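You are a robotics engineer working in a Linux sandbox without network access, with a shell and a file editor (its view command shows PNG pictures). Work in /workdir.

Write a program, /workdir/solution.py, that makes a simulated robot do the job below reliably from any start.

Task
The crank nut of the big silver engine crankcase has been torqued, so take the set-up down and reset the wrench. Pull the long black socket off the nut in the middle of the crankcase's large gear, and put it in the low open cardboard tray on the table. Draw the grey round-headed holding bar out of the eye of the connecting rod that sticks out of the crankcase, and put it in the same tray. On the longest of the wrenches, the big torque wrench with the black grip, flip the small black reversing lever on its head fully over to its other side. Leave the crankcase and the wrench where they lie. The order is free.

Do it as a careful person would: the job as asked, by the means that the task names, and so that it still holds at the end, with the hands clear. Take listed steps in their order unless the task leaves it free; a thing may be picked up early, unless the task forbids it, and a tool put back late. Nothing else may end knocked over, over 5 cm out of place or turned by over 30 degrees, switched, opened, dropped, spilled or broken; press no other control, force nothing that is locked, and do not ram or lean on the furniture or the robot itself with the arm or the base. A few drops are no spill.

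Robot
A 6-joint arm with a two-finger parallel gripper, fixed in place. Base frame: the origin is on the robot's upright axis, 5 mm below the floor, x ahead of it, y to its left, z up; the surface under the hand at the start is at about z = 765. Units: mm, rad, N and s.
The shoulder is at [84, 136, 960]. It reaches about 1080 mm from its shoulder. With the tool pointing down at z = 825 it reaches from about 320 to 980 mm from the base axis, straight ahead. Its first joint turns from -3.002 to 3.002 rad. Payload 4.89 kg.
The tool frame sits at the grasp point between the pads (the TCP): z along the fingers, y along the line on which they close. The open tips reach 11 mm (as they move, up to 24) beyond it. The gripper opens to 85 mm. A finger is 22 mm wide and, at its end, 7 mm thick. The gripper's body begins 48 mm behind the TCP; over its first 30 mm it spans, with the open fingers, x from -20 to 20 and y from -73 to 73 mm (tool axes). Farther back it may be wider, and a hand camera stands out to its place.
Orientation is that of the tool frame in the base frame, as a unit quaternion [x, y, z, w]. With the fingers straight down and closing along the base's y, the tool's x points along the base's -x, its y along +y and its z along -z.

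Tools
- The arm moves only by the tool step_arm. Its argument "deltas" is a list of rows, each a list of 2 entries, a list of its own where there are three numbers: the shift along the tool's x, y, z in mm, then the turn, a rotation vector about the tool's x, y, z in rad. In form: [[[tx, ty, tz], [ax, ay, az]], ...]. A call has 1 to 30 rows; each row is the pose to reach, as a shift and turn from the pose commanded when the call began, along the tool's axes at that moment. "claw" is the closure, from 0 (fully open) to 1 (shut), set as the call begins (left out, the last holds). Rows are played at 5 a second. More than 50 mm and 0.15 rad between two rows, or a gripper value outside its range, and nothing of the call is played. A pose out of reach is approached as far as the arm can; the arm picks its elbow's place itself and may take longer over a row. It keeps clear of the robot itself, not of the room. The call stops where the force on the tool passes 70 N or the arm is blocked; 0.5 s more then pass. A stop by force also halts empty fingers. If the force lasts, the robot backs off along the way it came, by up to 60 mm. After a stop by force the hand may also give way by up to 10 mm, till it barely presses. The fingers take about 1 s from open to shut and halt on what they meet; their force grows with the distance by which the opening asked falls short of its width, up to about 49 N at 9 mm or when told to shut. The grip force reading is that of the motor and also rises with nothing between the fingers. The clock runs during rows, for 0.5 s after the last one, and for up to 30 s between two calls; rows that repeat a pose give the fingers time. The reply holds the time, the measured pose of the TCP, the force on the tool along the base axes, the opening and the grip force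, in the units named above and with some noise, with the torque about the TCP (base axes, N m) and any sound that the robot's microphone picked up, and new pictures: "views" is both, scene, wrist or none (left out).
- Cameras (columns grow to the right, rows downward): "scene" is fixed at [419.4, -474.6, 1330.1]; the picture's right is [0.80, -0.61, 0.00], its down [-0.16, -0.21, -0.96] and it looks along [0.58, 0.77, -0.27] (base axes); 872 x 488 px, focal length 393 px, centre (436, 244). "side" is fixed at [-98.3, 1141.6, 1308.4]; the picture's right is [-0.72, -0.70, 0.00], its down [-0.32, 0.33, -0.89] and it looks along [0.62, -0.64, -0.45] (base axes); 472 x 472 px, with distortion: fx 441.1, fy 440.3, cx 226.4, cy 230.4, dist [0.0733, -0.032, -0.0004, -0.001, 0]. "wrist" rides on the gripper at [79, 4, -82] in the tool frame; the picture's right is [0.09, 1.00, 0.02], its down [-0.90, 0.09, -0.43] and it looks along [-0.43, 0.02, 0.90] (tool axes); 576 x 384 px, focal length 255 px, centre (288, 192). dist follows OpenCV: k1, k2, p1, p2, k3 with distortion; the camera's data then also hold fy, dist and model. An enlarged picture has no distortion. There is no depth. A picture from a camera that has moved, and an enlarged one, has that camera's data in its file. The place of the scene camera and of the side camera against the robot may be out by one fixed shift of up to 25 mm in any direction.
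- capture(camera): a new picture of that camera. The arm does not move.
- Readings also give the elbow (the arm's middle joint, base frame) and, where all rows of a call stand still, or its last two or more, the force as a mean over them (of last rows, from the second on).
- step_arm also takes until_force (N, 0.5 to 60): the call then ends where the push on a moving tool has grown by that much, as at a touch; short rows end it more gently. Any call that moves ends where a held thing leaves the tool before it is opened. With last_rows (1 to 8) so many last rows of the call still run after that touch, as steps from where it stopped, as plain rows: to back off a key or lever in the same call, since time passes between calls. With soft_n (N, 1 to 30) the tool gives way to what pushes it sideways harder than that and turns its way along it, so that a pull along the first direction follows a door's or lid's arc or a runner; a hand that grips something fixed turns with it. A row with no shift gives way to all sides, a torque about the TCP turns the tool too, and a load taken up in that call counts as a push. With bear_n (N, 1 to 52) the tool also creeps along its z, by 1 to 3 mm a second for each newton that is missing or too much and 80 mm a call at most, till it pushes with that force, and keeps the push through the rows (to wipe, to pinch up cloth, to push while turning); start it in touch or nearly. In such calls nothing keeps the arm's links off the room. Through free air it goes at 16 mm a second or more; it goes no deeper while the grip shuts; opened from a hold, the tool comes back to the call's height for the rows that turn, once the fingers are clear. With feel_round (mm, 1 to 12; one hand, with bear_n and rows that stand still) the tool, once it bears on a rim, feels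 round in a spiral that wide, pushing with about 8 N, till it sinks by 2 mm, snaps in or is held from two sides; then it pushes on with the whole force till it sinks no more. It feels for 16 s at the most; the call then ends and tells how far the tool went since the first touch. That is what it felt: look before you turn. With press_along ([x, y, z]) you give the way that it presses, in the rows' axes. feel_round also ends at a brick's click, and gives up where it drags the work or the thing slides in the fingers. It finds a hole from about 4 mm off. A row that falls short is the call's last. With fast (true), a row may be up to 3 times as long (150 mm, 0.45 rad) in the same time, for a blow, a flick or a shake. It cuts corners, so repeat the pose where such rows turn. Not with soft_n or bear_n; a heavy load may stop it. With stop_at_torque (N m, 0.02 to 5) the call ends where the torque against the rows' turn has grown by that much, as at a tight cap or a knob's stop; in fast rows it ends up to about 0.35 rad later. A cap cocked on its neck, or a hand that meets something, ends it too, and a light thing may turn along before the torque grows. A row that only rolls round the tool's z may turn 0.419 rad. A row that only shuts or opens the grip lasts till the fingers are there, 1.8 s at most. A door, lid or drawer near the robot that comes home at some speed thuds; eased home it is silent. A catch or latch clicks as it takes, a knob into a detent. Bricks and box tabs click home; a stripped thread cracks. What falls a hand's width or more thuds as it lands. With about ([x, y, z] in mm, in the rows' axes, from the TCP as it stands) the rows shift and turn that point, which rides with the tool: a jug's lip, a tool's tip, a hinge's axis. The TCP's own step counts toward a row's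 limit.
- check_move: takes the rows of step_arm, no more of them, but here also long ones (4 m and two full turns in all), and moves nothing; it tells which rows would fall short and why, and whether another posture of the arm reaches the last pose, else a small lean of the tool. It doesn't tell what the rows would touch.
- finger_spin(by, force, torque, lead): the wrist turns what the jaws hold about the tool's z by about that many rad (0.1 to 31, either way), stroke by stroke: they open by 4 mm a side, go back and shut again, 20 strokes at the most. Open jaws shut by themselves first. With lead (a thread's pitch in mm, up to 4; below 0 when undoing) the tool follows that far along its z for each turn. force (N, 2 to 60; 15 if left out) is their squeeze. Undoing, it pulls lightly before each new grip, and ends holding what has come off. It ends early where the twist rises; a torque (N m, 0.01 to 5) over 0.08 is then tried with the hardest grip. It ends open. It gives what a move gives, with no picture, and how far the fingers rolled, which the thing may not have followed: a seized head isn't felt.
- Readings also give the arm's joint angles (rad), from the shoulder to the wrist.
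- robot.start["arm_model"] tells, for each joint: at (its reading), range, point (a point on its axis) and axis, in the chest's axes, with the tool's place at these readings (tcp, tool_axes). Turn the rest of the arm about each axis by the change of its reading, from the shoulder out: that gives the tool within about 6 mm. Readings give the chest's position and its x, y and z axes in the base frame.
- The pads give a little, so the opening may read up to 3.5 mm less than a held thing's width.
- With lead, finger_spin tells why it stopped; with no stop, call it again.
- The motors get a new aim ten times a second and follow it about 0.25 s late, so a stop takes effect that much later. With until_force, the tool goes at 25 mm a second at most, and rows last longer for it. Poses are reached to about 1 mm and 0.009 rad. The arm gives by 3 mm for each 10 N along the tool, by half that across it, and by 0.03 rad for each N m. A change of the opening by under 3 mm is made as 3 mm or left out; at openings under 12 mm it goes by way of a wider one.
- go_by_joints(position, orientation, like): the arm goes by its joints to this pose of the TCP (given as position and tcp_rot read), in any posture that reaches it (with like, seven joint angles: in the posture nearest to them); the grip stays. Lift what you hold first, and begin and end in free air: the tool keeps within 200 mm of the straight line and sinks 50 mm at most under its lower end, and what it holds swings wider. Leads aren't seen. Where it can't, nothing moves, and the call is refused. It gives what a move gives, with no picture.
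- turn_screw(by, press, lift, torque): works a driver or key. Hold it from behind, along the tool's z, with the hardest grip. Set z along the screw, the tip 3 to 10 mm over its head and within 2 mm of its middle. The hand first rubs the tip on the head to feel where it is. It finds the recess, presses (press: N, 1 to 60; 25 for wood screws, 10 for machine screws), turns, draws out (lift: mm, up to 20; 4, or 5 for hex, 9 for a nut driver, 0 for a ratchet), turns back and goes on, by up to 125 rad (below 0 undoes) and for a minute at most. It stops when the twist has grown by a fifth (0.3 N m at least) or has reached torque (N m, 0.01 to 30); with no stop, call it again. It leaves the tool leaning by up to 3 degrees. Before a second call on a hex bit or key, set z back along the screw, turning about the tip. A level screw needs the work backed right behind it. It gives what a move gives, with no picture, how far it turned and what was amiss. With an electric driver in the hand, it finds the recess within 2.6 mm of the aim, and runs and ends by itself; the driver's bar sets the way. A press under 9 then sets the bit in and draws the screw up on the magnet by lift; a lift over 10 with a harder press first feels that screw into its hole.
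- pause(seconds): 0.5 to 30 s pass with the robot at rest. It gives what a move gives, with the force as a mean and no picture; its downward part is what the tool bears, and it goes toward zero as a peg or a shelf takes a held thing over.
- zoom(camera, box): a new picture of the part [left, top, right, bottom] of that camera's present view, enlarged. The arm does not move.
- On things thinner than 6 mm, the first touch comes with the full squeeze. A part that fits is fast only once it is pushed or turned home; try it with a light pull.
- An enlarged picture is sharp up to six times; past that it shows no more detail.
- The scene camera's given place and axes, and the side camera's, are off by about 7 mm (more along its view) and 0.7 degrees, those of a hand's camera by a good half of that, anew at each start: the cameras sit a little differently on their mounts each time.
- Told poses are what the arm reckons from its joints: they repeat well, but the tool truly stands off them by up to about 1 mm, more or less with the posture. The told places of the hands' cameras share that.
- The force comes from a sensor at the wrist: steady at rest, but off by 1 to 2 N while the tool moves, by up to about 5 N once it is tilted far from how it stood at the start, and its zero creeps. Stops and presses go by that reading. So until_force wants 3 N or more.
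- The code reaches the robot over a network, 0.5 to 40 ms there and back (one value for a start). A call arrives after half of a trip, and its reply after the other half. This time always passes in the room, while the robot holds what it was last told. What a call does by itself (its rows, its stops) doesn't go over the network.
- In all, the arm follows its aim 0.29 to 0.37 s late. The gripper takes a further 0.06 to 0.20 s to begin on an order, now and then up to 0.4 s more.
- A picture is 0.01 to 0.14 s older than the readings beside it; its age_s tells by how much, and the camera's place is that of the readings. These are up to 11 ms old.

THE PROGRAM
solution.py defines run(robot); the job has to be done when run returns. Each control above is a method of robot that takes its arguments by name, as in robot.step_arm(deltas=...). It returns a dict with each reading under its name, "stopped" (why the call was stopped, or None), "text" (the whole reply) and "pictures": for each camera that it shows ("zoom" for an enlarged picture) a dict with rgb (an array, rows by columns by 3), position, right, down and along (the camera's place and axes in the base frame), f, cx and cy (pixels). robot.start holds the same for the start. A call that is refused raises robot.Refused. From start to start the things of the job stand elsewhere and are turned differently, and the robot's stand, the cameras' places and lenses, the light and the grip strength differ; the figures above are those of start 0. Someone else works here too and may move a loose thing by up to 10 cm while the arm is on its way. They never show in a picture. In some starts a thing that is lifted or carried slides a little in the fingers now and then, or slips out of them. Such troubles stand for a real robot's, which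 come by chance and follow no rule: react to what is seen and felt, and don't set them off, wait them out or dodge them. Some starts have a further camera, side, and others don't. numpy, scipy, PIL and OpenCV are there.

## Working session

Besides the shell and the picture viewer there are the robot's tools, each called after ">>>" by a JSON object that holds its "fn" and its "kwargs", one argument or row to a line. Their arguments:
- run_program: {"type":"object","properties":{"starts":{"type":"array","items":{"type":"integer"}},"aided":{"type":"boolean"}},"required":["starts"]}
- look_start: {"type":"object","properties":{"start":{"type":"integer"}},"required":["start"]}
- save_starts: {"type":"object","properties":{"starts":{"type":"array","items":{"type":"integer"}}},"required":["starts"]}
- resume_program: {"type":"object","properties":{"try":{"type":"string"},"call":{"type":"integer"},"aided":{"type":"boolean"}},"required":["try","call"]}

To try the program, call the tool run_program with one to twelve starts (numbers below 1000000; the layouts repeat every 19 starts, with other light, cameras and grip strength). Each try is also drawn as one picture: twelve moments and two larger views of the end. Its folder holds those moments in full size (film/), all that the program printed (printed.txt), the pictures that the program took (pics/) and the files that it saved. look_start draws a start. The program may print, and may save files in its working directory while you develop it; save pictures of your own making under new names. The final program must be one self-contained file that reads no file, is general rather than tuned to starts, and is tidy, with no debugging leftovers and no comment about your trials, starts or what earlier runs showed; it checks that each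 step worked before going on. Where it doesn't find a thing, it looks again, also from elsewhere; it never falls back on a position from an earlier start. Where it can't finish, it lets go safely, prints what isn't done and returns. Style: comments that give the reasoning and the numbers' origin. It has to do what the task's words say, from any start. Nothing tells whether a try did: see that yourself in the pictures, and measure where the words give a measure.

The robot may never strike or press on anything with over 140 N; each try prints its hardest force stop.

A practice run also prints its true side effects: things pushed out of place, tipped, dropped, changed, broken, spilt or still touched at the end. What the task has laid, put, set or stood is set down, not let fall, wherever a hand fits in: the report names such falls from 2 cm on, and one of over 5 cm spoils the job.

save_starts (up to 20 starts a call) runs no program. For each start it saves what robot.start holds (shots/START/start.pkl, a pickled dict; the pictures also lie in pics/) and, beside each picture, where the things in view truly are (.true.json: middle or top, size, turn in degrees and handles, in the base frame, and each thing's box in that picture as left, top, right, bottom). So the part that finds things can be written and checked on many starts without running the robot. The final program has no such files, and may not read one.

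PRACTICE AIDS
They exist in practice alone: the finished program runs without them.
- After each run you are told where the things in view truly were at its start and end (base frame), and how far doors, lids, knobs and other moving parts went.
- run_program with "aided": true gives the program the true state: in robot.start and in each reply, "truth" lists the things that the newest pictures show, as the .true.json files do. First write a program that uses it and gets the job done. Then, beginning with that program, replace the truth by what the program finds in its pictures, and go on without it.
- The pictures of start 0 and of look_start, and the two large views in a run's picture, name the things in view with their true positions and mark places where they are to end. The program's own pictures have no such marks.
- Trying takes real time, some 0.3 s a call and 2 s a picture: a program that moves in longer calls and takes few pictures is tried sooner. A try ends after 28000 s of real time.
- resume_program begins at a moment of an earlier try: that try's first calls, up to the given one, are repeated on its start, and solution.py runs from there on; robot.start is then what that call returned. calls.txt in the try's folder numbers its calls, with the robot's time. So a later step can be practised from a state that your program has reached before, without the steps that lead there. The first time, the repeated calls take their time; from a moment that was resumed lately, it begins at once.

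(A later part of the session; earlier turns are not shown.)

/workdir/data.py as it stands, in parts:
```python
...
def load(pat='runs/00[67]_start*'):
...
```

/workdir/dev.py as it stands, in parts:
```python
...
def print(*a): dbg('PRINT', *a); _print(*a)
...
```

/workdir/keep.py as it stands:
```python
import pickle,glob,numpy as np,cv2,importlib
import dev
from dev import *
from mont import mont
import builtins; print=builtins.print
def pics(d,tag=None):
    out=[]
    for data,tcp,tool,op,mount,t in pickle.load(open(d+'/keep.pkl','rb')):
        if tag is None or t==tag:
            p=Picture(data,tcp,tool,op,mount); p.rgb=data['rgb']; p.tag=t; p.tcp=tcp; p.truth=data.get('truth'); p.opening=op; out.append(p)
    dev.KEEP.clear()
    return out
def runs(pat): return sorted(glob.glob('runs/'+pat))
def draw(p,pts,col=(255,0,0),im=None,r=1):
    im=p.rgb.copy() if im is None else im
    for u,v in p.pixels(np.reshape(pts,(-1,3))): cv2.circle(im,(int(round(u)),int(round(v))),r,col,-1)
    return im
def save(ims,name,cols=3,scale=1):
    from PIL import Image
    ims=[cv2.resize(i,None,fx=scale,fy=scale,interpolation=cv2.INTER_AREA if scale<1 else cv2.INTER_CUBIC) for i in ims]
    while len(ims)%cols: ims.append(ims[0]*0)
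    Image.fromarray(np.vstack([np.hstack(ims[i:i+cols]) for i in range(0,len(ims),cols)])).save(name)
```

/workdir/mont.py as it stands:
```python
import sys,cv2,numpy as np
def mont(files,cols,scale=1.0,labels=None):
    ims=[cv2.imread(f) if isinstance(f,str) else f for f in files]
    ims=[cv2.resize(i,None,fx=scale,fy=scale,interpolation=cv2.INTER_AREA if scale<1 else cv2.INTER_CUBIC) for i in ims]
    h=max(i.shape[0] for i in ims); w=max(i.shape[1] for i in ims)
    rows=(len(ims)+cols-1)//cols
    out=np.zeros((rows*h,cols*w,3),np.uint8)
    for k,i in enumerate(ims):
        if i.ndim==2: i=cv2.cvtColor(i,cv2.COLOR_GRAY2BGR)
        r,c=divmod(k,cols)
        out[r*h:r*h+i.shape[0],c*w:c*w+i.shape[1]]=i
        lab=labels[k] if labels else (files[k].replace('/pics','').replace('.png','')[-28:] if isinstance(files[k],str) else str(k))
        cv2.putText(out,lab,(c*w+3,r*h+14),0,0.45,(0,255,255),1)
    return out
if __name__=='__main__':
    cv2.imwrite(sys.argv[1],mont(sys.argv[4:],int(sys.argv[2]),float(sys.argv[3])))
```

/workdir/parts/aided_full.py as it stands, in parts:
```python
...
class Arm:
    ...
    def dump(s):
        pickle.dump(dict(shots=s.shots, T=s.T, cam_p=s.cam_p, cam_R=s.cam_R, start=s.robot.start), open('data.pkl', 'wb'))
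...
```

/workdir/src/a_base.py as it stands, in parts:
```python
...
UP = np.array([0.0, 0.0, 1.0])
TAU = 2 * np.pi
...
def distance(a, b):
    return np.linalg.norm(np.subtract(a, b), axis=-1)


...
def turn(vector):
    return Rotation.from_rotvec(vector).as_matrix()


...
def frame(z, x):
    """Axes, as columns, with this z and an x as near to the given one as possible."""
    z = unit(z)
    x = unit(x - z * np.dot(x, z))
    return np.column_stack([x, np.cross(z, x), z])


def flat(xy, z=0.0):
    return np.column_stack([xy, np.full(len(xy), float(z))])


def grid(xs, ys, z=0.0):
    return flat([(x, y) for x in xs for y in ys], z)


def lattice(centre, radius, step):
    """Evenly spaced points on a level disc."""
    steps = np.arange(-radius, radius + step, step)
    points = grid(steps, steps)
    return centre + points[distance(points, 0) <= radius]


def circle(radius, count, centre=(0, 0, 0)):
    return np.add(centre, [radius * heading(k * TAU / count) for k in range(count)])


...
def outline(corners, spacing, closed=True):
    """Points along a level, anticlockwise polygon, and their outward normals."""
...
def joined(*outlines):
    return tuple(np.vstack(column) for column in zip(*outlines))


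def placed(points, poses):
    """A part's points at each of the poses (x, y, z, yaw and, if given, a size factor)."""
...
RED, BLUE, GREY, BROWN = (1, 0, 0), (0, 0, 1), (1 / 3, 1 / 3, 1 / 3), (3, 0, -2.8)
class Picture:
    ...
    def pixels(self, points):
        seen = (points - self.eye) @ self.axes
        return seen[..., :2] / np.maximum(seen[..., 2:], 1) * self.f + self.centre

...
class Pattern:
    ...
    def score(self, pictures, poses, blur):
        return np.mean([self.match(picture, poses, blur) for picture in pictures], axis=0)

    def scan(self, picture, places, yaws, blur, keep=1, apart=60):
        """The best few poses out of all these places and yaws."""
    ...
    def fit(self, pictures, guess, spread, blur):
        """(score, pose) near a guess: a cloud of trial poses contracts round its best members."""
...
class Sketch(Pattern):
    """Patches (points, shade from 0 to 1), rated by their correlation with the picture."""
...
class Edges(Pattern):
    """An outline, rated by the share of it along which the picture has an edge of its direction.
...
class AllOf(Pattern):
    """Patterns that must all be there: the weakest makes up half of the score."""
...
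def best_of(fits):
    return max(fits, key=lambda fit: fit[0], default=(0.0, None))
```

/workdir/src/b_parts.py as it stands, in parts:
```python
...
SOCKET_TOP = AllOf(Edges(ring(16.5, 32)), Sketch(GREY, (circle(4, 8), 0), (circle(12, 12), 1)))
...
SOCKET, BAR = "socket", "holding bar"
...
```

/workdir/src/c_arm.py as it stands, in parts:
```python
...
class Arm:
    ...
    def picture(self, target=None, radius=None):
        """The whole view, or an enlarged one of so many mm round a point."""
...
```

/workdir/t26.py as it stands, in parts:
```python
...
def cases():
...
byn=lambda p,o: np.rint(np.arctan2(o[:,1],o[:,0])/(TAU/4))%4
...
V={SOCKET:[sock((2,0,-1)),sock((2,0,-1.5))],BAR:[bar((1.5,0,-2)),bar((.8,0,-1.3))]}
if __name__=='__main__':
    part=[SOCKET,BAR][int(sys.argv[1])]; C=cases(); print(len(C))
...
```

```bash
cd /workdir && cat > t27.py <<'E'
from t26 import *
def cylinder(radius,a,b):
    rim=circle(radius,16)@frame(np.subtract(b,a),np.ones(3)).T
    return np.vstack([rim+a,rim+b])
def barm(axis,droop): return [s@turn([0,droop,0]).T for s in (cylinder(20,(-34,0,0)-np.multiply(axis,10),(-34,0,0)+np.multiply(axis,10)),cylinder(9,(-20,0,0),(15,0,0)),cylinder(7,(5,0,0),(62,0,0)))]
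M={SOCKET:[([cylinder(16.5,(-39,0,0),(39,0,0))],16.5,12),([cylinder(16.5,(0,0,-39),(0,0,39))],39,1)],BAR:[(barm((0,1,0),.135),15.5,24),(barm((0,0,1),0),10.5,24)]}
def silhouette(solids,eye,spacing):
    hulls=[cv2.convexHull((eye+(s-eye)*eye[2]/(eye[2]-s[:,2:]))[:,:2].astype(np.float32))[:,0] for s in solids]
    pts,out=joined(*[outline(flat(h),spacing) for h in hulls])
    free=[all(cv2.pointPolygonTest(h,(float(x),float(y)),False)<0 for h in hulls) for x,y,_ in pts+3*out]
    return pts[free],out[free]
def rough(solids,eye,col):
    pts,out=silhouette(solids,eye,12); return AllOf(*[Sketch(col,(pts[k]-5*out[k],0),(pts[k]+7*out[k],1)) for k in (pts[:,1]>0,pts[:,1]<=0)])
def feats(p,solids,q,col):
    eye=(p.eye-q[:3])@turn(UP*q[3]); pts,out=silhouette(solids,eye,3)
    E=AllOf(Edges((pts,out),False),Edges((pts,out),True,col))
    s,q=E.fit([p],q,(2,2,0,.06),1.2); g=byn(pts,out)
    F={}
    for n,mk in (('grey',lambda k:Edges((pts[k],out[k]),False)),('col',lambda k:Edges((pts[k],out[k]),True,col)),('br',lambda k:Edges((pts[k],out[k]),True,(1,0,-1))),('sk',lambda k:Sketch(BROWN,(pts[k]-3*out[k],0),(pts[k]+4*out[k],1))),('skc',lambda k:Sketch(col,(pts[k]-3*out[k],0),(pts[k]+4*out[k],1)))):
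        F[n]=[float(mk(k).score([p],q,1.2)[0]) for k in [g>=0]+[g==j for j in range(4)]]
    return s,q,F
COL={SOCKET:(2,0,-1.3),BAR:(1.5,0,-2)}
if __name__=='__main__':
    part=[SOCKET,BAR][int(sys.argv[1])]; C=cases(); R=[]; t=time.time()
    for label,p,c,r,T in C:
        for k,(solids,h,n) in enumerate(M[part]):
            S=rough(solids,(p.eye-c) if n==1 else UP*400,COL[part])
            for q in S.scan(p,lattice(c+UP*h,r,5),np.arange(n)*TAU/24,3,keep=2,apart=20):
                s0,q=S.fit([p],q,(3,3,0,.1*(n>1)),2)
                s,q,F=feats(p,solids,q,COL[part]); eye=(p.eye-q[:3])@turn(UP*q[3])
                im=draw(p,placed(silhouette(solids,eye,8)[0],q),r=0); g=placed(grid(np.arange(-70,70),np.arange(-40,40)),q)[0].reshape(140,80,3).transpose(1,0,2)
                im=cv2.remap(im,p.pixels(g).astype(np.float32),None,cv2.INTER_LINEAR); im=np.clip(im*(100/im.mean()),0,255).astype(np.uint8)
                R.append(dict(label=label,k=k,s0=s0,s=s,q=q,F=F,im=im,has=part in T))
    pickle.dump(R,open('v/r%s.pkl'%sys.argv[1],'wb')); print(time.time()-t)
E
(OMP_NUM_THREADS=1 timeout 560 python t27.py 0 > v/o0.txt 2>&1 & OMP_NUM_THREADS=1 timeout 560 python t27.py 1 > v/o1.txt 2>&1; wait); cat v/o0.txt v/o1.txt
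cat > t28.py <<'E'
from keep import *
ims=[]
for i in (0,1):
    R=pickle.load(open('v/r%d.pkl'%i,'rb')); R.sort(key=lambda r:-r['s']); K=[]
    for r in R:
        if not any(r['label']==k['label'] and distance(r['q'][:2],k['q'][:2])<35 for k in K): K.append(r)
    for r in K[:54]:
        im=r['im'].copy(); cv2.putText(im,'%.2f %.2f k%d'%(r['s'],r['s0'],r['k']),(2,12),0,.42,(255,255,0),1); ims.append(im)
save(ims,'v/a.png',9,1.3)
E
python t28.py
```

```text
36.34560513496399
64.00454998016357
```

View /workdir/v/a.png

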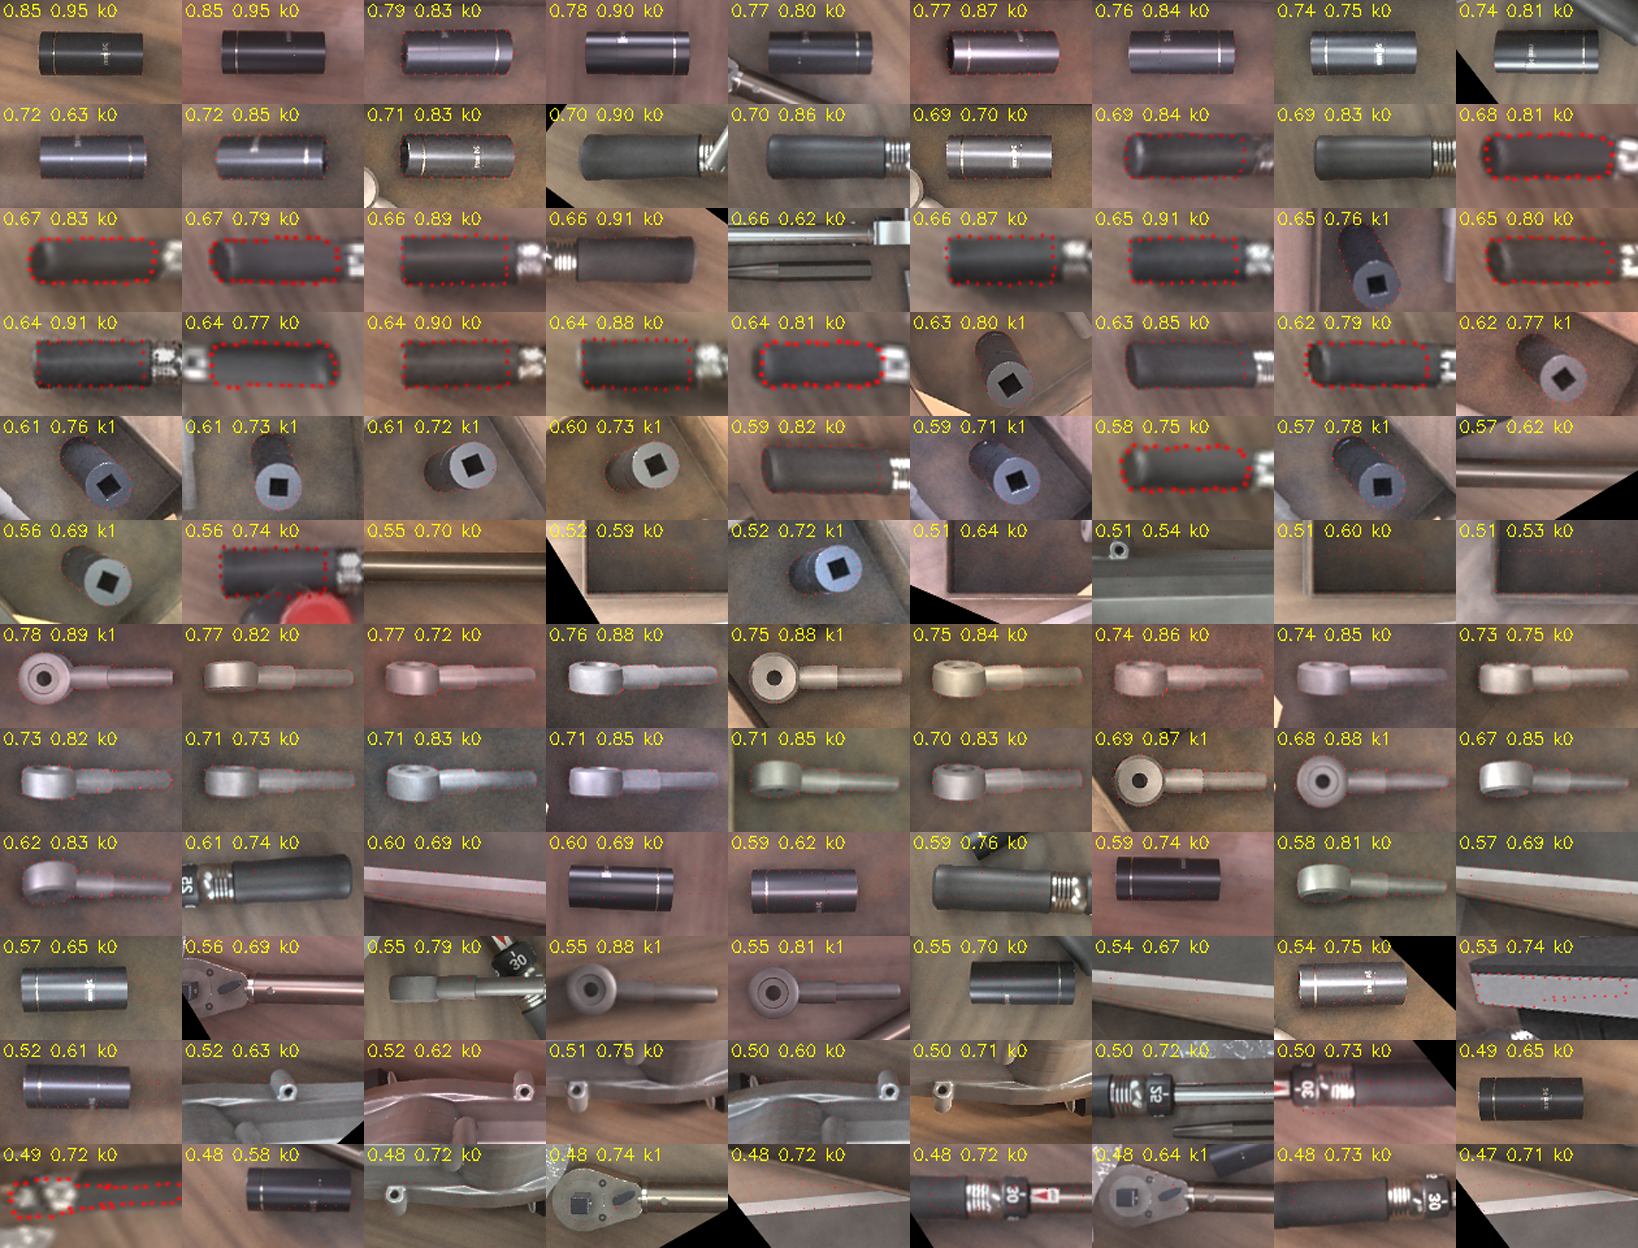

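```bash
cd /workdir && cat > t29.py <<'E'
from keep import *
import itertools
TRUE=[[*range(12),14,25,32,35,36,37,38,39,41,43,45,49],[*range(19),25,29,30,31]]
L=[];ims=[]
for i in (0,1):
    R=pickle.load(open('v/r%d.pkl'%i,'rb')); R.sort(key=lambda r:-r['s']); K=[]
    for r in R:
        m=[k for k in K if r['label']==k[0]['label'] and distance(r['q'][:2],k[0]['q'][:2])<35]
        if m: m[0].append(r)
        else: K.append([r])
    def sc(r,names,w): s=np.mean([r['F'][n][1:] for n in names],0); return w*s.min()+(1-w)*s.mean()
    res=[]
    for n in (1,2,3):
        for names in itertools.combinations(('grey','col','br','sk','skc'),n):
            for w in (.5,1):
                S=np.array([max(sc(r,names,w) for r in k) for k in K]); pos=np.sort(S[TRUE[i]]); neg=np.sort(np.delete(S,TRUE[i]))[::-1]
                res.append((pos[:3].mean()-neg[4:8].mean(),names,w,pos[:4],neg[:8]))
    for r in sorted(res,key=lambda r:-r[0])[:7]+sorted([r for r in res if r[2]==.5],key=lambda r:-r[0])[:3]: print('%.2f'%r[0],*r[1:])
    _,names,w,_,_=max(res,key=lambda r:r[0]); B=[max(k,key=lambda r:sc(r,names,w)) for k in K]
    for r in sorted([B[j] for j in TRUE[i]],key=lambda r:sc(r,names,w))[:4]+sorted([b for j,b in enumerate(B) if j not in TRUE[i]],key=lambda r:-sc(r,names,w))[:14]:
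        im=r['im'].copy(); cv2.putText(im,'%.2f k%d'%(sc(r,names,w),r['k']),(2,12),0,.42,(255,255,0),1); ims.append(im)
save(ims,'v/a.png',9,1.2)
E
python t29.py
```

```text
0.15 ('grey', 'br', 'skc') 1 [0.5  0.51 0.52 0.52] [0.55 0.46 0.4  0.37 0.36 0.36 0.36 0.35]
0.13 ('grey', 'col', 'br') 0.5 [0.52 0.52 0.53 0.54] [0.57 0.45 0.44 0.43 0.43 0.39 0.38 0.38]
0.13 ('grey', 'sk', 'skc') 1 [0.61 0.62 0.63 0.64] [0.62 0.61 0.58 0.55 0.51 0.49 0.49 0.48]
0.13 ('col', 'br') 0.5 [0.46 0.46 0.51 0.52] [0.63 0.41 0.37 0.37 0.36 0.36 0.35 0.35]
0.12 ('col', 'br') 1 [0.36 0.37 0.38 0.43] [0.59 0.31 0.28 0.28 0.27 0.24 0.24 0.23]
0.12 ('grey', 'br', 'skc') 0.5 [0.57 0.57 0.58 0.59] [0.59 0.53 0.5  0.49 0.46 0.45 0.45 0.43]
0.12 ('grey', 'br') 1 [0.43 0.44 0.46 0.47] [0.5  0.48 0.46 0.39 0.37 0.36 0.28 0.27]
0.13 ('grey', 'col', 'br') 0.5 [0.52 0.52 0.53 0.54] [0.57 0.45 0.44 0.43 0.43 0.39 0.38 0.38]
0.13 ('col', 'br') 0.5 [0.46 0.46 0.51 0.52] [0.63 0.41 0.37 0.37 0.36 0.36 0.35 0.35]
0.12 ('grey', 'br', 'skc') 0.5 [0.57 0.57 0.58 0.59] [0.59 0.53 0.5  0.49 0.46 0.45 0.45 0.43]
0.17 ('col', 'sk', 'skc') 1 [0.41 0.41 0.5  0.53] [0.41 0.35 0.3  0.3  0.28 0.28 0.27 0.26]
0.15 ('col', 'skc') 0.5 [0.37 0.56 0.57 0.58] [0.57 0.52 0.43 0.4  0.38 0.35 0.34 0.34]
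0.15 ('col', 'skc') 1 [0.32 0.48 0.49 0.51] [0.52 0.44 0.37 0.35 0.31 0.28 0.28 0.27]
0.15 ('grey', 'sk', 'skc') 1 [0.34 0.43 0.52 0.52] [0.45 0.38 0.35 0.31 0.3  0.3  0.27 0.26]
0.15 ('br', 'skc') 1 [0.32 0.33 0.47 0.48] [0.34 0.29 0.27 0.25 0.24 0.23 0.23 0.22]
0.14 ('skc',) 1 [0.46 0.54 0.55 0.63] [0.54 0.49 0.44 0.42 0.4  0.39 0.37 0.33]
0.13 ('col', 'sk', 'skc') 0.5 [0.43 0.44 0.56 0.58] [0.48 0.44 0.37 0.37 0.36 0.35 0.34 0.34]
0.15 ('col', 'skc') 0.5 [0.37 0.56 0.57 0.58] [0.57 0.52 0.43 0.4  0.38 0.35 0.34 0.34]
0.13 ('col', 'sk', 'skc') 0.5 [0.43 0.44 0.56 0.58] [0.48 0.44 0.37 0.37 0.36 0.35 0.34 0.34]
0.13 ('br', 'skc') 0.5 [0.36 0.4  0.53 0.53] [0.42 0.38 0.34 0.32 0.32 0.3  0.29 0.29]
```

View /workdir/v/a.png

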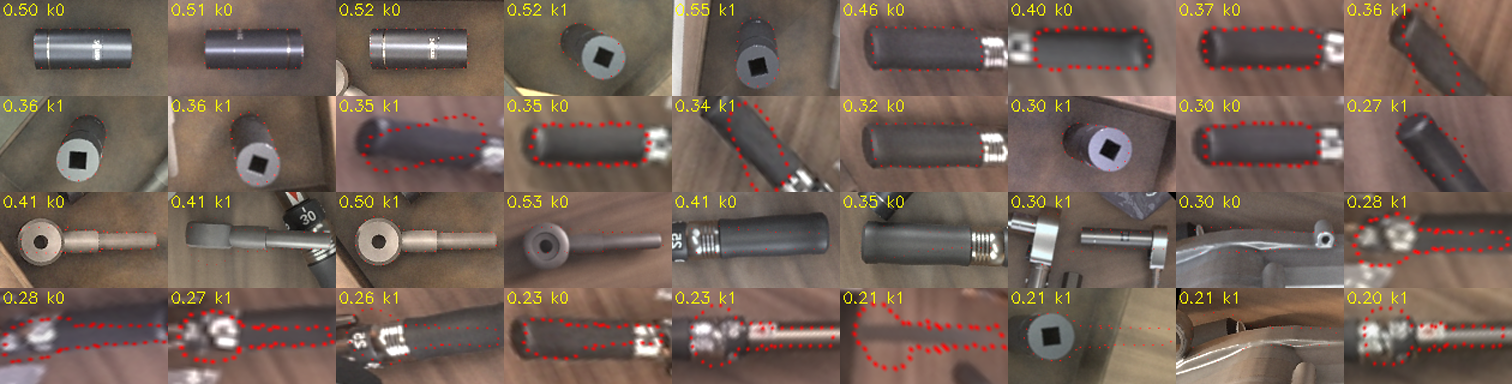

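```bash
cd /workdir && cat > t30.py <<'E'
from t27 import *
class Silhouette(Pattern):
    def __init__(self, solids, colour, mode): self.solids, self.colour, self.mode = solids, colour, mode
    def match(self, picture, poses, blur):
        pose = np.atleast_2d(poses).mean(axis=0)
        eye = (picture.eye - pose[:3]) @ turn(UP * pose[3])
        points,out=silhouette(self.solids,eye,3*blur)
        side=byn(points,out); S=[]
        for k in np.unique(side):
            line=points[side==k],out[side==k]
            cues=[Sketch(self.colour,(line[0]-2*blur*line[1],0),(line[0]+3*blur*line[1],1))]
            if blur<2: cues+=[Edges(line,False),Edges(line,True,(1,0,-1) if self.mode&1 else self.colour)]
            S.append(np.mean([c.match(picture,poses,blur) for c in cues],0))
        return (np.mean(S,0)+np.min(S,0))/2
if __name__=='__main__':
    i=int(sys.argv[1]); part=[SOCKET,BAR][i]; C=cases()
    # labels from the earlier sheet
    R=pickle.load(open('v/r%d.pkl'%i,'rb')); R.sort(key=lambda r:-r['s']); K=[]
    for r in R:
        if not any(r['label']==k['label'] and distance(r['q'][:2],k['q'][:2])<35 for k in K): K.append(r)
    TR=[K[j] for j in [[*range(12),14],[*range(19),25,29,30,31]][i]]
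    for col,mode in ((BROWN,0),(BROWN,1),([(3,0,-2.4),(2.5,0,-3)][i],1),((3,0,-3),1)):
        P={'tray':[],'table':[]}; N={'tray':[],'table':[]}; t=time.time()
        for label,p,c,r,T in C:
            fits=[]
            for k,(solids,h,n) in enumerate(M[part]):
                S=Silhouette(solids,col,mode)
                for q in S.scan(p,lattice(c+UP*h,r,5),np.arange(n)*TAU/24,3,keep=3,apart=20):
                    q=S.fit([p],q,(3,3,0,.1*(n>1)),2)[1]; fits.append((*S.fit([p],q,(1.5,1.5,0,.04*(n>1)),1.2),k))
            fits.sort(key=lambda f:-f[0])
            if not fits: continue
            true=[k['q'] for k in TR if k['label'][:-1]==label[:-1] and label[-1]!='e']
            if i==0 and part in T and T[part] is None: true=[best_of(SOCKET_TOP.fit([p],q,(2,2,0,0),1) for q in SOCKET_TOP.scan(p,lattice(c+UP*78,110,2),[0],1.5,keep=3))[1]]
            near=lambda f:any(distance(f[1][:2],x[:2])<25 for x in true)
            where='tray' if p.__dict__.get('tag')=='tray' else 'table'
            if any(distance(x[:2],c[:2])<r-10 for x in true): P[where].append(max([(round(float(f[0]),2),label,f[2]) for f in fits if near(f)],default=(0,label)))
            N[where].append(max([(round(float(f[0]),2),label,f[2]) for f in fits if not near(f)],default=(0,label)))
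        print(col,mode,'%.1f'%((time.time()-t)/len(C)))
        for w in P: print('  ',w,len(P[w]),'pos',*sorted(P[w])[:4],'neg',*sorted(N[w])[::-1][:4],flush=True)
E
(OMP_NUM_THREADS=1 timeout 570 python t30.py 0 > v/o0.txt 2>&1 & OMP_NUM_THREADS=1 timeout 570 python t30.py 1 > v/o1.txt 2>&1; wait); cat v/o0.txt v/o1.txt
```

```text
(3, 0, -2.8) 0 0.6
   tray 19 pos (0, '0007f') (0, '1111f') (0, 't107f') (0.17, 't109f', 1) neg (0.74, 't106f', 1) (0.7, 't108f', 1) (0.69, 't110f', 1) (0.69, 't109f', 1)
   table 13 pos (0, '112f') (0, '112f') (0, '112f') (0.7, '116f', 0) neg (0.7, '112f', 0) (0.6, '113f', 1) (0.59, '17small t', 0) (0.58, '9small t', 0)
(3, 0, -2.8) 1 0.6
   tray 19 pos (0, '0007f') (0, '1111f') (0, 't107f') (0.15, 't109f', 1) neg (0.7, 't106f', 1) (0.66, 't108f', 1) (0.66, 't105f', 1) (0.65, '0003f', 1)
   table 13 pos (0, '112f') (0, '112f') (0, '112f') (0.65, '116f', 0) neg (0.62, '112f', 0) (0.6, '113f', 1) (0.55, '13small t', 0) (0.55, '116f', 1)
(3, 0, -2.8) 0 1.0
   tray 20 pos (0.37, '114t', 1) (0.37, '5555f', 0) (0.38, '1111f', 0) (0.42, 't107f', 1) neg (0.37, '5555f', 1) (0.34, 't109f', 1) (0.34, 't107e', 0) (0.34, '114t', 0)
   table 7 pos (0, '113f') (0, '116f') (0.18, '114f', 0) (0.33, '114f', 1) neg (0.42, '11small t', 0) (0.41, '117f', 0) (0.4, '19small t', 0) (0.39, '15small t', 0)
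(3, 0, -2.8) 1 1.4
   tray 20 pos (0.33, '5555f', 0) (0.37, '114t', 1) (0.38, '1111f', 0) (0.4, 't107f', 1) neg (0.34, '5555f', 1) (0.32, 't109f', 1) (0.3, '115t', 0) (0.3, '114t', 0)
   table 7 pos (0, '113f') (0, '116f') (0.17, '114f', 0) (0.31, '114f', 1) neg (0.38, '11small t', 0) (0.38, '117f', 1) (0.38, '117f', 0) (0.37, '19small t', 0)
(2.5, 0, -3) 1 0.9
   tray 20 pos (0.46, '5555f', 1) (0.48, '114t', 1) (0.5, '3333f', 1) (0.51, '1111f', 0) neg (0.37, 't107f', 0) (0.35, 't104f', 0) (0.32, 't109f', 1) (0.32, '5555f', 1)
   table 7 pos (0, '113f') (0, '116f') (0.38, '112f', 1) (0.44, '114f', 1) neg (0.47, '117f', 0) (0.47, '112f', 0) (0.46, '112f', 0) (0.46, '112f', 0)
(3, 0, -3) 1 0.9
   tray 20 pos (0.43, '5555f', 1) (0.44, '114t', 1) (0.46, '1111f', 0) (0.48, '0001f', 0) neg (0.35, '5555f', 1) (0.33, 't104f', 0) (0.31, 't109f', 1) (0.31, '115t', 0)
   table 7 pos (0, '113f') (0, '116f') (0.17, '114f', 0) (0.35, '114f', 0) neg (0.42, '117f', 0) (0.41, '11small t', 0) (0.39, '19small t', 0) (0.38, '9small t', 0)
```

```bash
cd /workdir && cat > t31.py <<'E'
from keep import *
import itertools
TRUE=[[*range(12),14],[*range(19),25,29,30,31]]
G=[]
for i in (0,1):
    R=pickle.load(open('v/r%d.pkl'%i,'rb')); R.sort(key=lambda r:-r['s']); K=[]
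    for r in R:
        m=[k for k in K if r['label']==k[0]['label'] and distance(r['q'][:2],k[0]['q'][:2])<35]
        if m: m[0].append(r)
        else: K.append([r])
    tr=set(TRUE[i]); intray=lambda l:(len(l)==5 and l[-1] in 'ef') or (len(l)==4 and l[-1]=='t')
    if i==0:
        for l in {k[0]['label'] for k in K if len(k[0]['label'])==5 and k[0]['label'][-1]=='f'}:
            tr.add(max((j for j,k in enumerate(K) if k[0]['label']==l),key=lambda j:max([r['F']['sk'][0]+r['s'] for r in K[j] if r['k']==1],default=0)))
    G.append((K,tr))
    save([max(K[j],key=lambda r:r['s'])['im'] for j in sorted(tr)],'v/b%d.png'%i,10)
def sc(r,names,w): s=np.mean([r['F'][n][1:] for n in names],0); return w*s.min()+(1-w)*s.mean()
res=[]
for n in (1,2,3,4,5):
    for names in itertools.combinations(('grey','col','br','sk','skc'),n):
        for w in (.5,1):
            out=[];m=[]
            for K,tr in G:
                for where in (True,False):
                    S={j:max(sc(r,names,w) for r in k) for j,k in enumerate(K) if intray(k[0]['label'])==where}
                    pos=np.sort([v for j,v in S.items() if j in tr]); neg=np.sort([v for j,v in S.items() if j not in tr])[::-1]
                    out+=[pos[:2],neg[:2],'|']; m.append(pos[:2].mean()-neg[:2].mean())
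            res.append((np.mean(m)+min(m[0],m[2]),names,w,out))
for r in sorted(res,key=lambda r:-r[0])[:10]: print('%.2f'%r[0],r[1],r[2],*r[3])
E
python t31.py
```

```text
0.31 ('grey', 'br', 'sk', 'skc') 1 [0.38 0.47] [0.26 0.25] | [0.58 0.6 ] [0.52 0.46] | [0.28 0.46] [0.17 0.17] | [0.37 0.44] [0.38 0.32] |
0.26 ('grey', 'sk', 'skc') 0.5 [0.52 0.57] [0.4  0.38] | [0.7 0.7] [0.66 0.65] | [0.42 0.58] [0.32 0.31] | [0.44 0.57] [0.5  0.47] |
0.26 ('grey', 'sk', 'skc') 1 [0.43 0.49] [0.32 0.31] | [0.63 0.64] [0.61 0.58] | [0.34 0.52] [0.19 0.19] | [0.43 0.52] [0.45 0.38] |
0.26 ('grey', 'col', 'sk') 1 [0.39 0.49] [0.25 0.22] | [0.49 0.52] [0.5  0.47] | [0.3  0.38] [0.18 0.18] | [0.32 0.45] [0.44 0.3 ] |
0.25 ('grey', 'br', 'sk', 'skc') 0.5 [0.47 0.54] [0.34 0.31] | [0.65 0.67] [0.59 0.54] | [0.34 0.52] [0.29 0.29] | [0.39 0.49] [0.43 0.41] |
0.25 ('grey', 'col', 'br', 'sk') 1 [0.36 0.47] [0.2  0.18] | [0.52 0.52] [0.45 0.39] | [0.24 0.35] [0.16 0.16] | [0.28 0.39] [0.37 0.28] |
0.25 ('grey', 'br', 'skc') 0.5 [0.4  0.45] [0.29 0.28] | [0.59 0.6 ] [0.53 0.5 ] | [0.45 0.5 ] [0.27 0.26] | [0.34 0.5 ] [0.46 0.43] |
0.24 ('grey', 'br', 'skc') 1 [0.3  0.36] [0.2  0.19] | [0.5  0.51] [0.46 0.4 ] | [0.37 0.41] [0.15 0.15] | [0.3  0.42] [0.41 0.36] |
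0.24 ('grey', 'col', 'br', 'sk', 'skc') 0.5 [0.43 0.47] [0.31 0.31] | [0.63 0.63] [0.55 0.55] | [0.36 0.51] [0.28 0.28] | [0.36 0.52] [0.45 0.42] |
0.23 ('grey', 'br') 0.5 [0.44 0.51] [0.23 0.22] | [0.52 0.54] [0.47 0.44] | [0.33 0.37] [0.22 0.22] | [0.26 0.42] [0.37 0.37] |
```

View /workdir/v/b0.png

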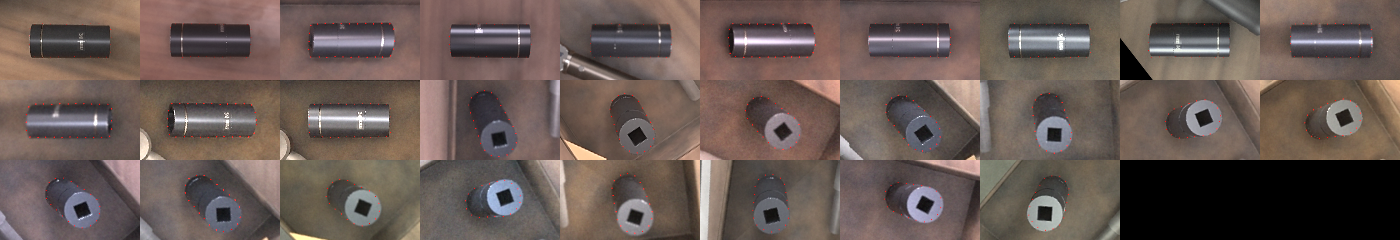

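```bash
cd /workdir && cat build.sh && wc -l src/*.py && cat src/a_base.py
```

```text
#!/bin/bash
# build.sh dev [extra file] | final
cd /workdir
if [ "$1" = final ]; then cat src/[a-y]_*.py | grep -v '#DBG' > solution.py
else cat src/[a-y]_*.py src/z_dev.py $2 > solution.py; fi
cat src/[a-y]_*.py src/z_dev.py > dev.py
python -c "import solution" && wc -l solution.py
  254 src/a_base.py
  119 src/b_parts.py
  168 src/c_arm.py
  278 src/d_bench.py
  248 src/e_job.py
   34 src/z_dev.py
 1101 total
"""Take down the crank-nut set-up and reset the big torque wrench.

Everything is found with the hand camera, by laying drawings of the parts over its pictures:
first roughly in an overview, then exactly in enlarged close views. The crankcase's bolt holes
also serve to calibrate that camera. Heights at which something is set down or gripped close to
a surface are found by touch. Units are mm, rad and N, in the robot's base frame.
"""
import copy
from collections import namedtuple

import cv2
import numpy as np
from scipy.optimize import least_squares
from scipy.spatial.transform import Rotation


class Setback(Exception):
    """A step did not work out; it can be tried again after a new look."""


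# ---------------------------------------------------------------------------------- geometry

UP = np.array([0.0, 0.0, 1.0])
TAU = 2 * np.pi


def unit(v):
    return np.asarray(v, float) / np.linalg.norm(v, axis=-1, keepdims=True)


def distance(a, b):
    return np.linalg.norm(np.subtract(a, b), axis=-1)


def wrap(angle, period=TAU):
    return (angle + period / 2) % period - period / 2


def turn(vector):
    return Rotation.from_rotvec(vector).as_matrix()


def turn_of(matrix):
    return Rotation.from_matrix(matrix).as_rotvec()


def heading(angle):
    return np.array([np.cos(angle), np.sin(angle), 0.0])


def frame(z, x):
    """Axes, as columns, with this z and an x as near to the given one as possible."""
    z = unit(z)
    x = unit(x - z * np.dot(x, z))
    return np.column_stack([x, np.cross(z, x), z])


def flat(xy, z=0.0):
    return np.column_stack([xy, np.full(len(xy), float(z))])


def grid(xs, ys, z=0.0):
    return flat([(x, y) for x in xs for y in ys], z)


def lattice(centre, radius, step):
    """Evenly spaced points on a level disc."""
    steps = np.arange(-radius, radius + step, step)
    points = grid(steps, steps)
    return centre + points[distance(points, 0) <= radius]


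def circle(radius, count, centre=(0, 0, 0)):
    return np.add(centre, [radius * heading(k * TAU / count) for k in range(count)])


def ring(radius, count, centre=(0, 0, 0)):
    """Points on a circle, and their outward normals."""
    return circle(radius, count, centre), circle(1, count)


def outline(corners, spacing, closed=True):
    """Points along a level, anticlockwise polygon, and their outward normals."""
    corners = np.vstack([corners, corners[:1]]) if closed else corners
    sides = np.diff(corners, axis=0)
    run = np.r_[0, np.cumsum(distance(sides, 0))]
    at = np.arange(spacing / 2, run[-1], spacing)
    side = np.searchsorted(run, at) - 1
    ahead = unit(sides[side])
    return corners[side] + ahead * (at - run[side])[:, None], np.cross(ahead, UP)


def joined(*outlines):
    return tuple(np.vstack(column) for column in zip(*outlines))


def placed(points, poses):
    """A part's points at each of the poses (x, y, z, yaw and, if given, a size factor)."""
    poses = np.atleast_2d(poses)
    cos, sin = np.cos(poses[:, 3:4]), np.sin(poses[:, 3:4])
    x, y, z = np.asarray(points, float).T
    turned = np.stack([cos * x - sin * y, sin * x + cos * y, z + 0 * cos], axis=-1)
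    return poses[:, None, :3] + turned * (poses[:, None, 4:] if poses.shape[1] > 4 else 1)


# ------------------------------------------------------------------------------------ seeing

# Wood is light in red and dark in blue: red shows dark things on it best, blue silver ones.
# Their difference tells brown wood and card from any steel, whether it lies in light or in shade.
RED, BLUE, GREY, BROWN = (1, 0, 0), (0, 0, 1), (1 / 3, 1 / 3, 1 / 3), (3, 0, -2.8)


class Picture:
    """A picture of the hand camera in which points of the room can be looked up."""

    def __init__(self, data, tcp, tool, opening, mount):
        KEEP.append((dict(data), tcp, tool, opening, mount.copy(), TAG[0]))  #DBG
        # Logarithms make contrasts independent of the light; the 12 tames the grain in shadows.
        self.log = np.log(data["rgb"].astype(np.float32) + 12)
        self.f, self.centre = data["f"], np.array([data["cx"], data["cy"]]) - 0.5
        self.tcp, self.tool = tcp, tool
        self.told_eye = np.array(data["position"])
        self.told_axes = turn(turn_of(np.column_stack([data["right"], data["down"], data["along"]])))
        self.correct(mount)
        self.layers = {}
        self.hidden = self.behind_fingers(opening)

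    def correct(self, mount):
        """Allow for the shift (tool axes) and turn (camera axes) of the camera on its bracket."""
        self.eye = self.told_eye + self.tool @ mount[:3]
        self.axes = self.told_axes @ turn(mount[3:])

    def behind_fingers(self, opening):
        """The pixels covered by two boxes round each finger: its pad and its linkage."""
        mask = np.zeros(self.log.shape[:2], np.uint8)
        half, tip = opening / 2, fingertip(opening)
        boxes = [(14, (half - 3, half + 17), (-30, tip + 4)),
                 (23, (half - 12, min(76, half + 45)), (-55, tip - 40))]
        for side in (-1, 1):
            for width, ys, zs in boxes:
                box = np.array([(x, side * y, z) for x in (-width, width) for y in ys for z in zs])
                corners = self.pixels(self.tcp + box @ self.tool.T).astype(np.int32)
                cv2.fillConvexPoly(mask, cv2.convexHull(corners), 1)
        return mask > 0

    def in_frame(self, origin, axes):
        """The same picture, for points that are given in a part's own frame."""
        view = copy.copy(self)
        view.eye, view.axes = (self.eye - origin) @ axes, axes.T @ self.axes
        return view

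    def pixels(self, points):
        seen = (points - self.eye) @ self.axes
        return seen[..., :2] / np.maximum(seen[..., 2:], 1) * self.f + self.centre

    def shows(self, points):
        u, v = np.moveaxis(np.rint(self.pixels(points)).astype(int), -1, 0)
        rows, columns = self.hidden.shape
        return (u >= 0) & (u < columns) & (v >= 0) & (v < rows) & ~self.hidden[v % rows, u % columns]

    def read(self, points, colour, blur):
        """Log brightness, blurred over so many mm, at a table of points; NaN where unseen."""
        sigma = round(max(0.5, blur * self.f / distance(points[:, 0].mean(axis=0), self.eye)), 1)
        if (colour, sigma) not in self.layers:
            layer = cv2.GaussianBlur(self.log @ np.float32(colour), (0, 0), sigma)
            self.layers[colour, sigma] = np.where(self.hidden, np.float32("nan"), layer)
        return cv2.remap(self.layers[colour, sigma], self.pixels(points).astype(np.float32), None,
                         cv2.INTER_LINEAR, borderValue=np.nan)


class Pattern:
    """How a part looks. match(picture, poses, blur) rates poses: 0 for no likeness, 1 at best."""

    def score(self, pictures, poses, blur):
        return np.mean([self.match(picture, poses, blur) for picture in pictures], axis=0)

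    def scan(self, picture, places, yaws, blur, keep=1, apart=60):
        """The best few poses out of all these places and yaws."""
        places = places[picture.shows(places)]
        if not len(places):
            return []
        scores = np.array([self.match(picture, flat(places, yaw), blur) for yaw in yaws])
        best, poses = scores.max(axis=0), []
        for _ in range(keep):
            i = best.argmax()
            poses.append(np.r_[places[i], yaws[scores[:, i].argmax()]])
            best[distance(places, places[i]) < apart] = -1
        return poses

    def fit(self, pictures, guess, spread, blur):
        """(score, pose) near a guess: a cloud of trial poses contracts round its best members."""
        random = np.random.default_rng(0)
        trials = guess + np.multiply(spread, random.standard_normal((400, len(guess))))
        trials[0] = guess
        for _ in range(10):
            scores = self.score(pictures, trials, blur)
            best = trials[np.argsort(-scores)[:25]]
            scatter = random.standard_normal((200, 25)) @ (best - best.mean(axis=0)) / 4.5
            trials = np.vstack([best[0], best[:8].mean(axis=0) + scatter])
        return scores.max(), best[0]


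class Sketch(Pattern):
    """Patches (points, shade from 0 to 1), rated by their correlation with the picture."""

    def __init__(self, colour, *patches):
        self.colour = colour
        self.points = np.vstack([points for points, _ in patches])
        shades = np.concatenate([np.full(len(points), shade) for points, shade in patches])
        self.shades = unit(shades - shades.mean())

    def match(self, picture, poses, blur):
        values = picture.read(placed(self.points, poses), self.colour, blur)
        count = np.maximum(1, np.isfinite(values).sum(axis=1, keepdims=True))
        values = np.nan_to_num(values - np.nansum(values, axis=1, keepdims=True) / count)
        # Contrasts under 10 % are wood grain or shading and must not add up to a likeness.
        return values @ self.shades / np.sqrt((values ** 2 + 0.1 ** 2).sum(axis=1))


class Edges(Pattern):
    """An outline, rated by the share of it along which the picture has an edge of its direction.

    Where dark_inside is false, either side of the edge may be the darker one.
    """

    def __init__(self, line, dark_inside=True, colour=GREY):
        (self.points, self.normals), self.dark_inside, self.colour = line, dark_inside, colour

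    def match(self, picture, poses, blur):
        out = 1.5 * blur * self.normals
        ahead = np.cross(UP, out)
        probes = placed(np.vstack([self.points + step for step in (out, -out, ahead, -ahead)]), poses)
        outside, inside, front, back = np.split(picture.read(probes, self.colour, blur), 4, axis=1)
        across, along = outside - inside, front - back
        # An edge counts half when it is 14 degrees off or has a contrast of only 4.5 %.
        votes = across * np.where(self.dark_inside, np.abs(across), across)
        return np.nan_to_num(votes / (across ** 2 + (4 * along) ** 2 + 0.045 ** 2)).mean(axis=1)


class AllOf(Pattern):
    """Patterns that must all be there: the weakest makes up half of the score."""

    def __init__(self, *parts):
        self.parts = parts

    def match(self, picture, poses, blur):
        scores = np.array([part.match(picture, poses, blur) for part in self.parts])
        return (scores.mean(axis=0) + scores.min(axis=0)) / 2


def best_of(fits):
    return max(fits, key=lambda fit: fit[0], default=(0.0, None))
```

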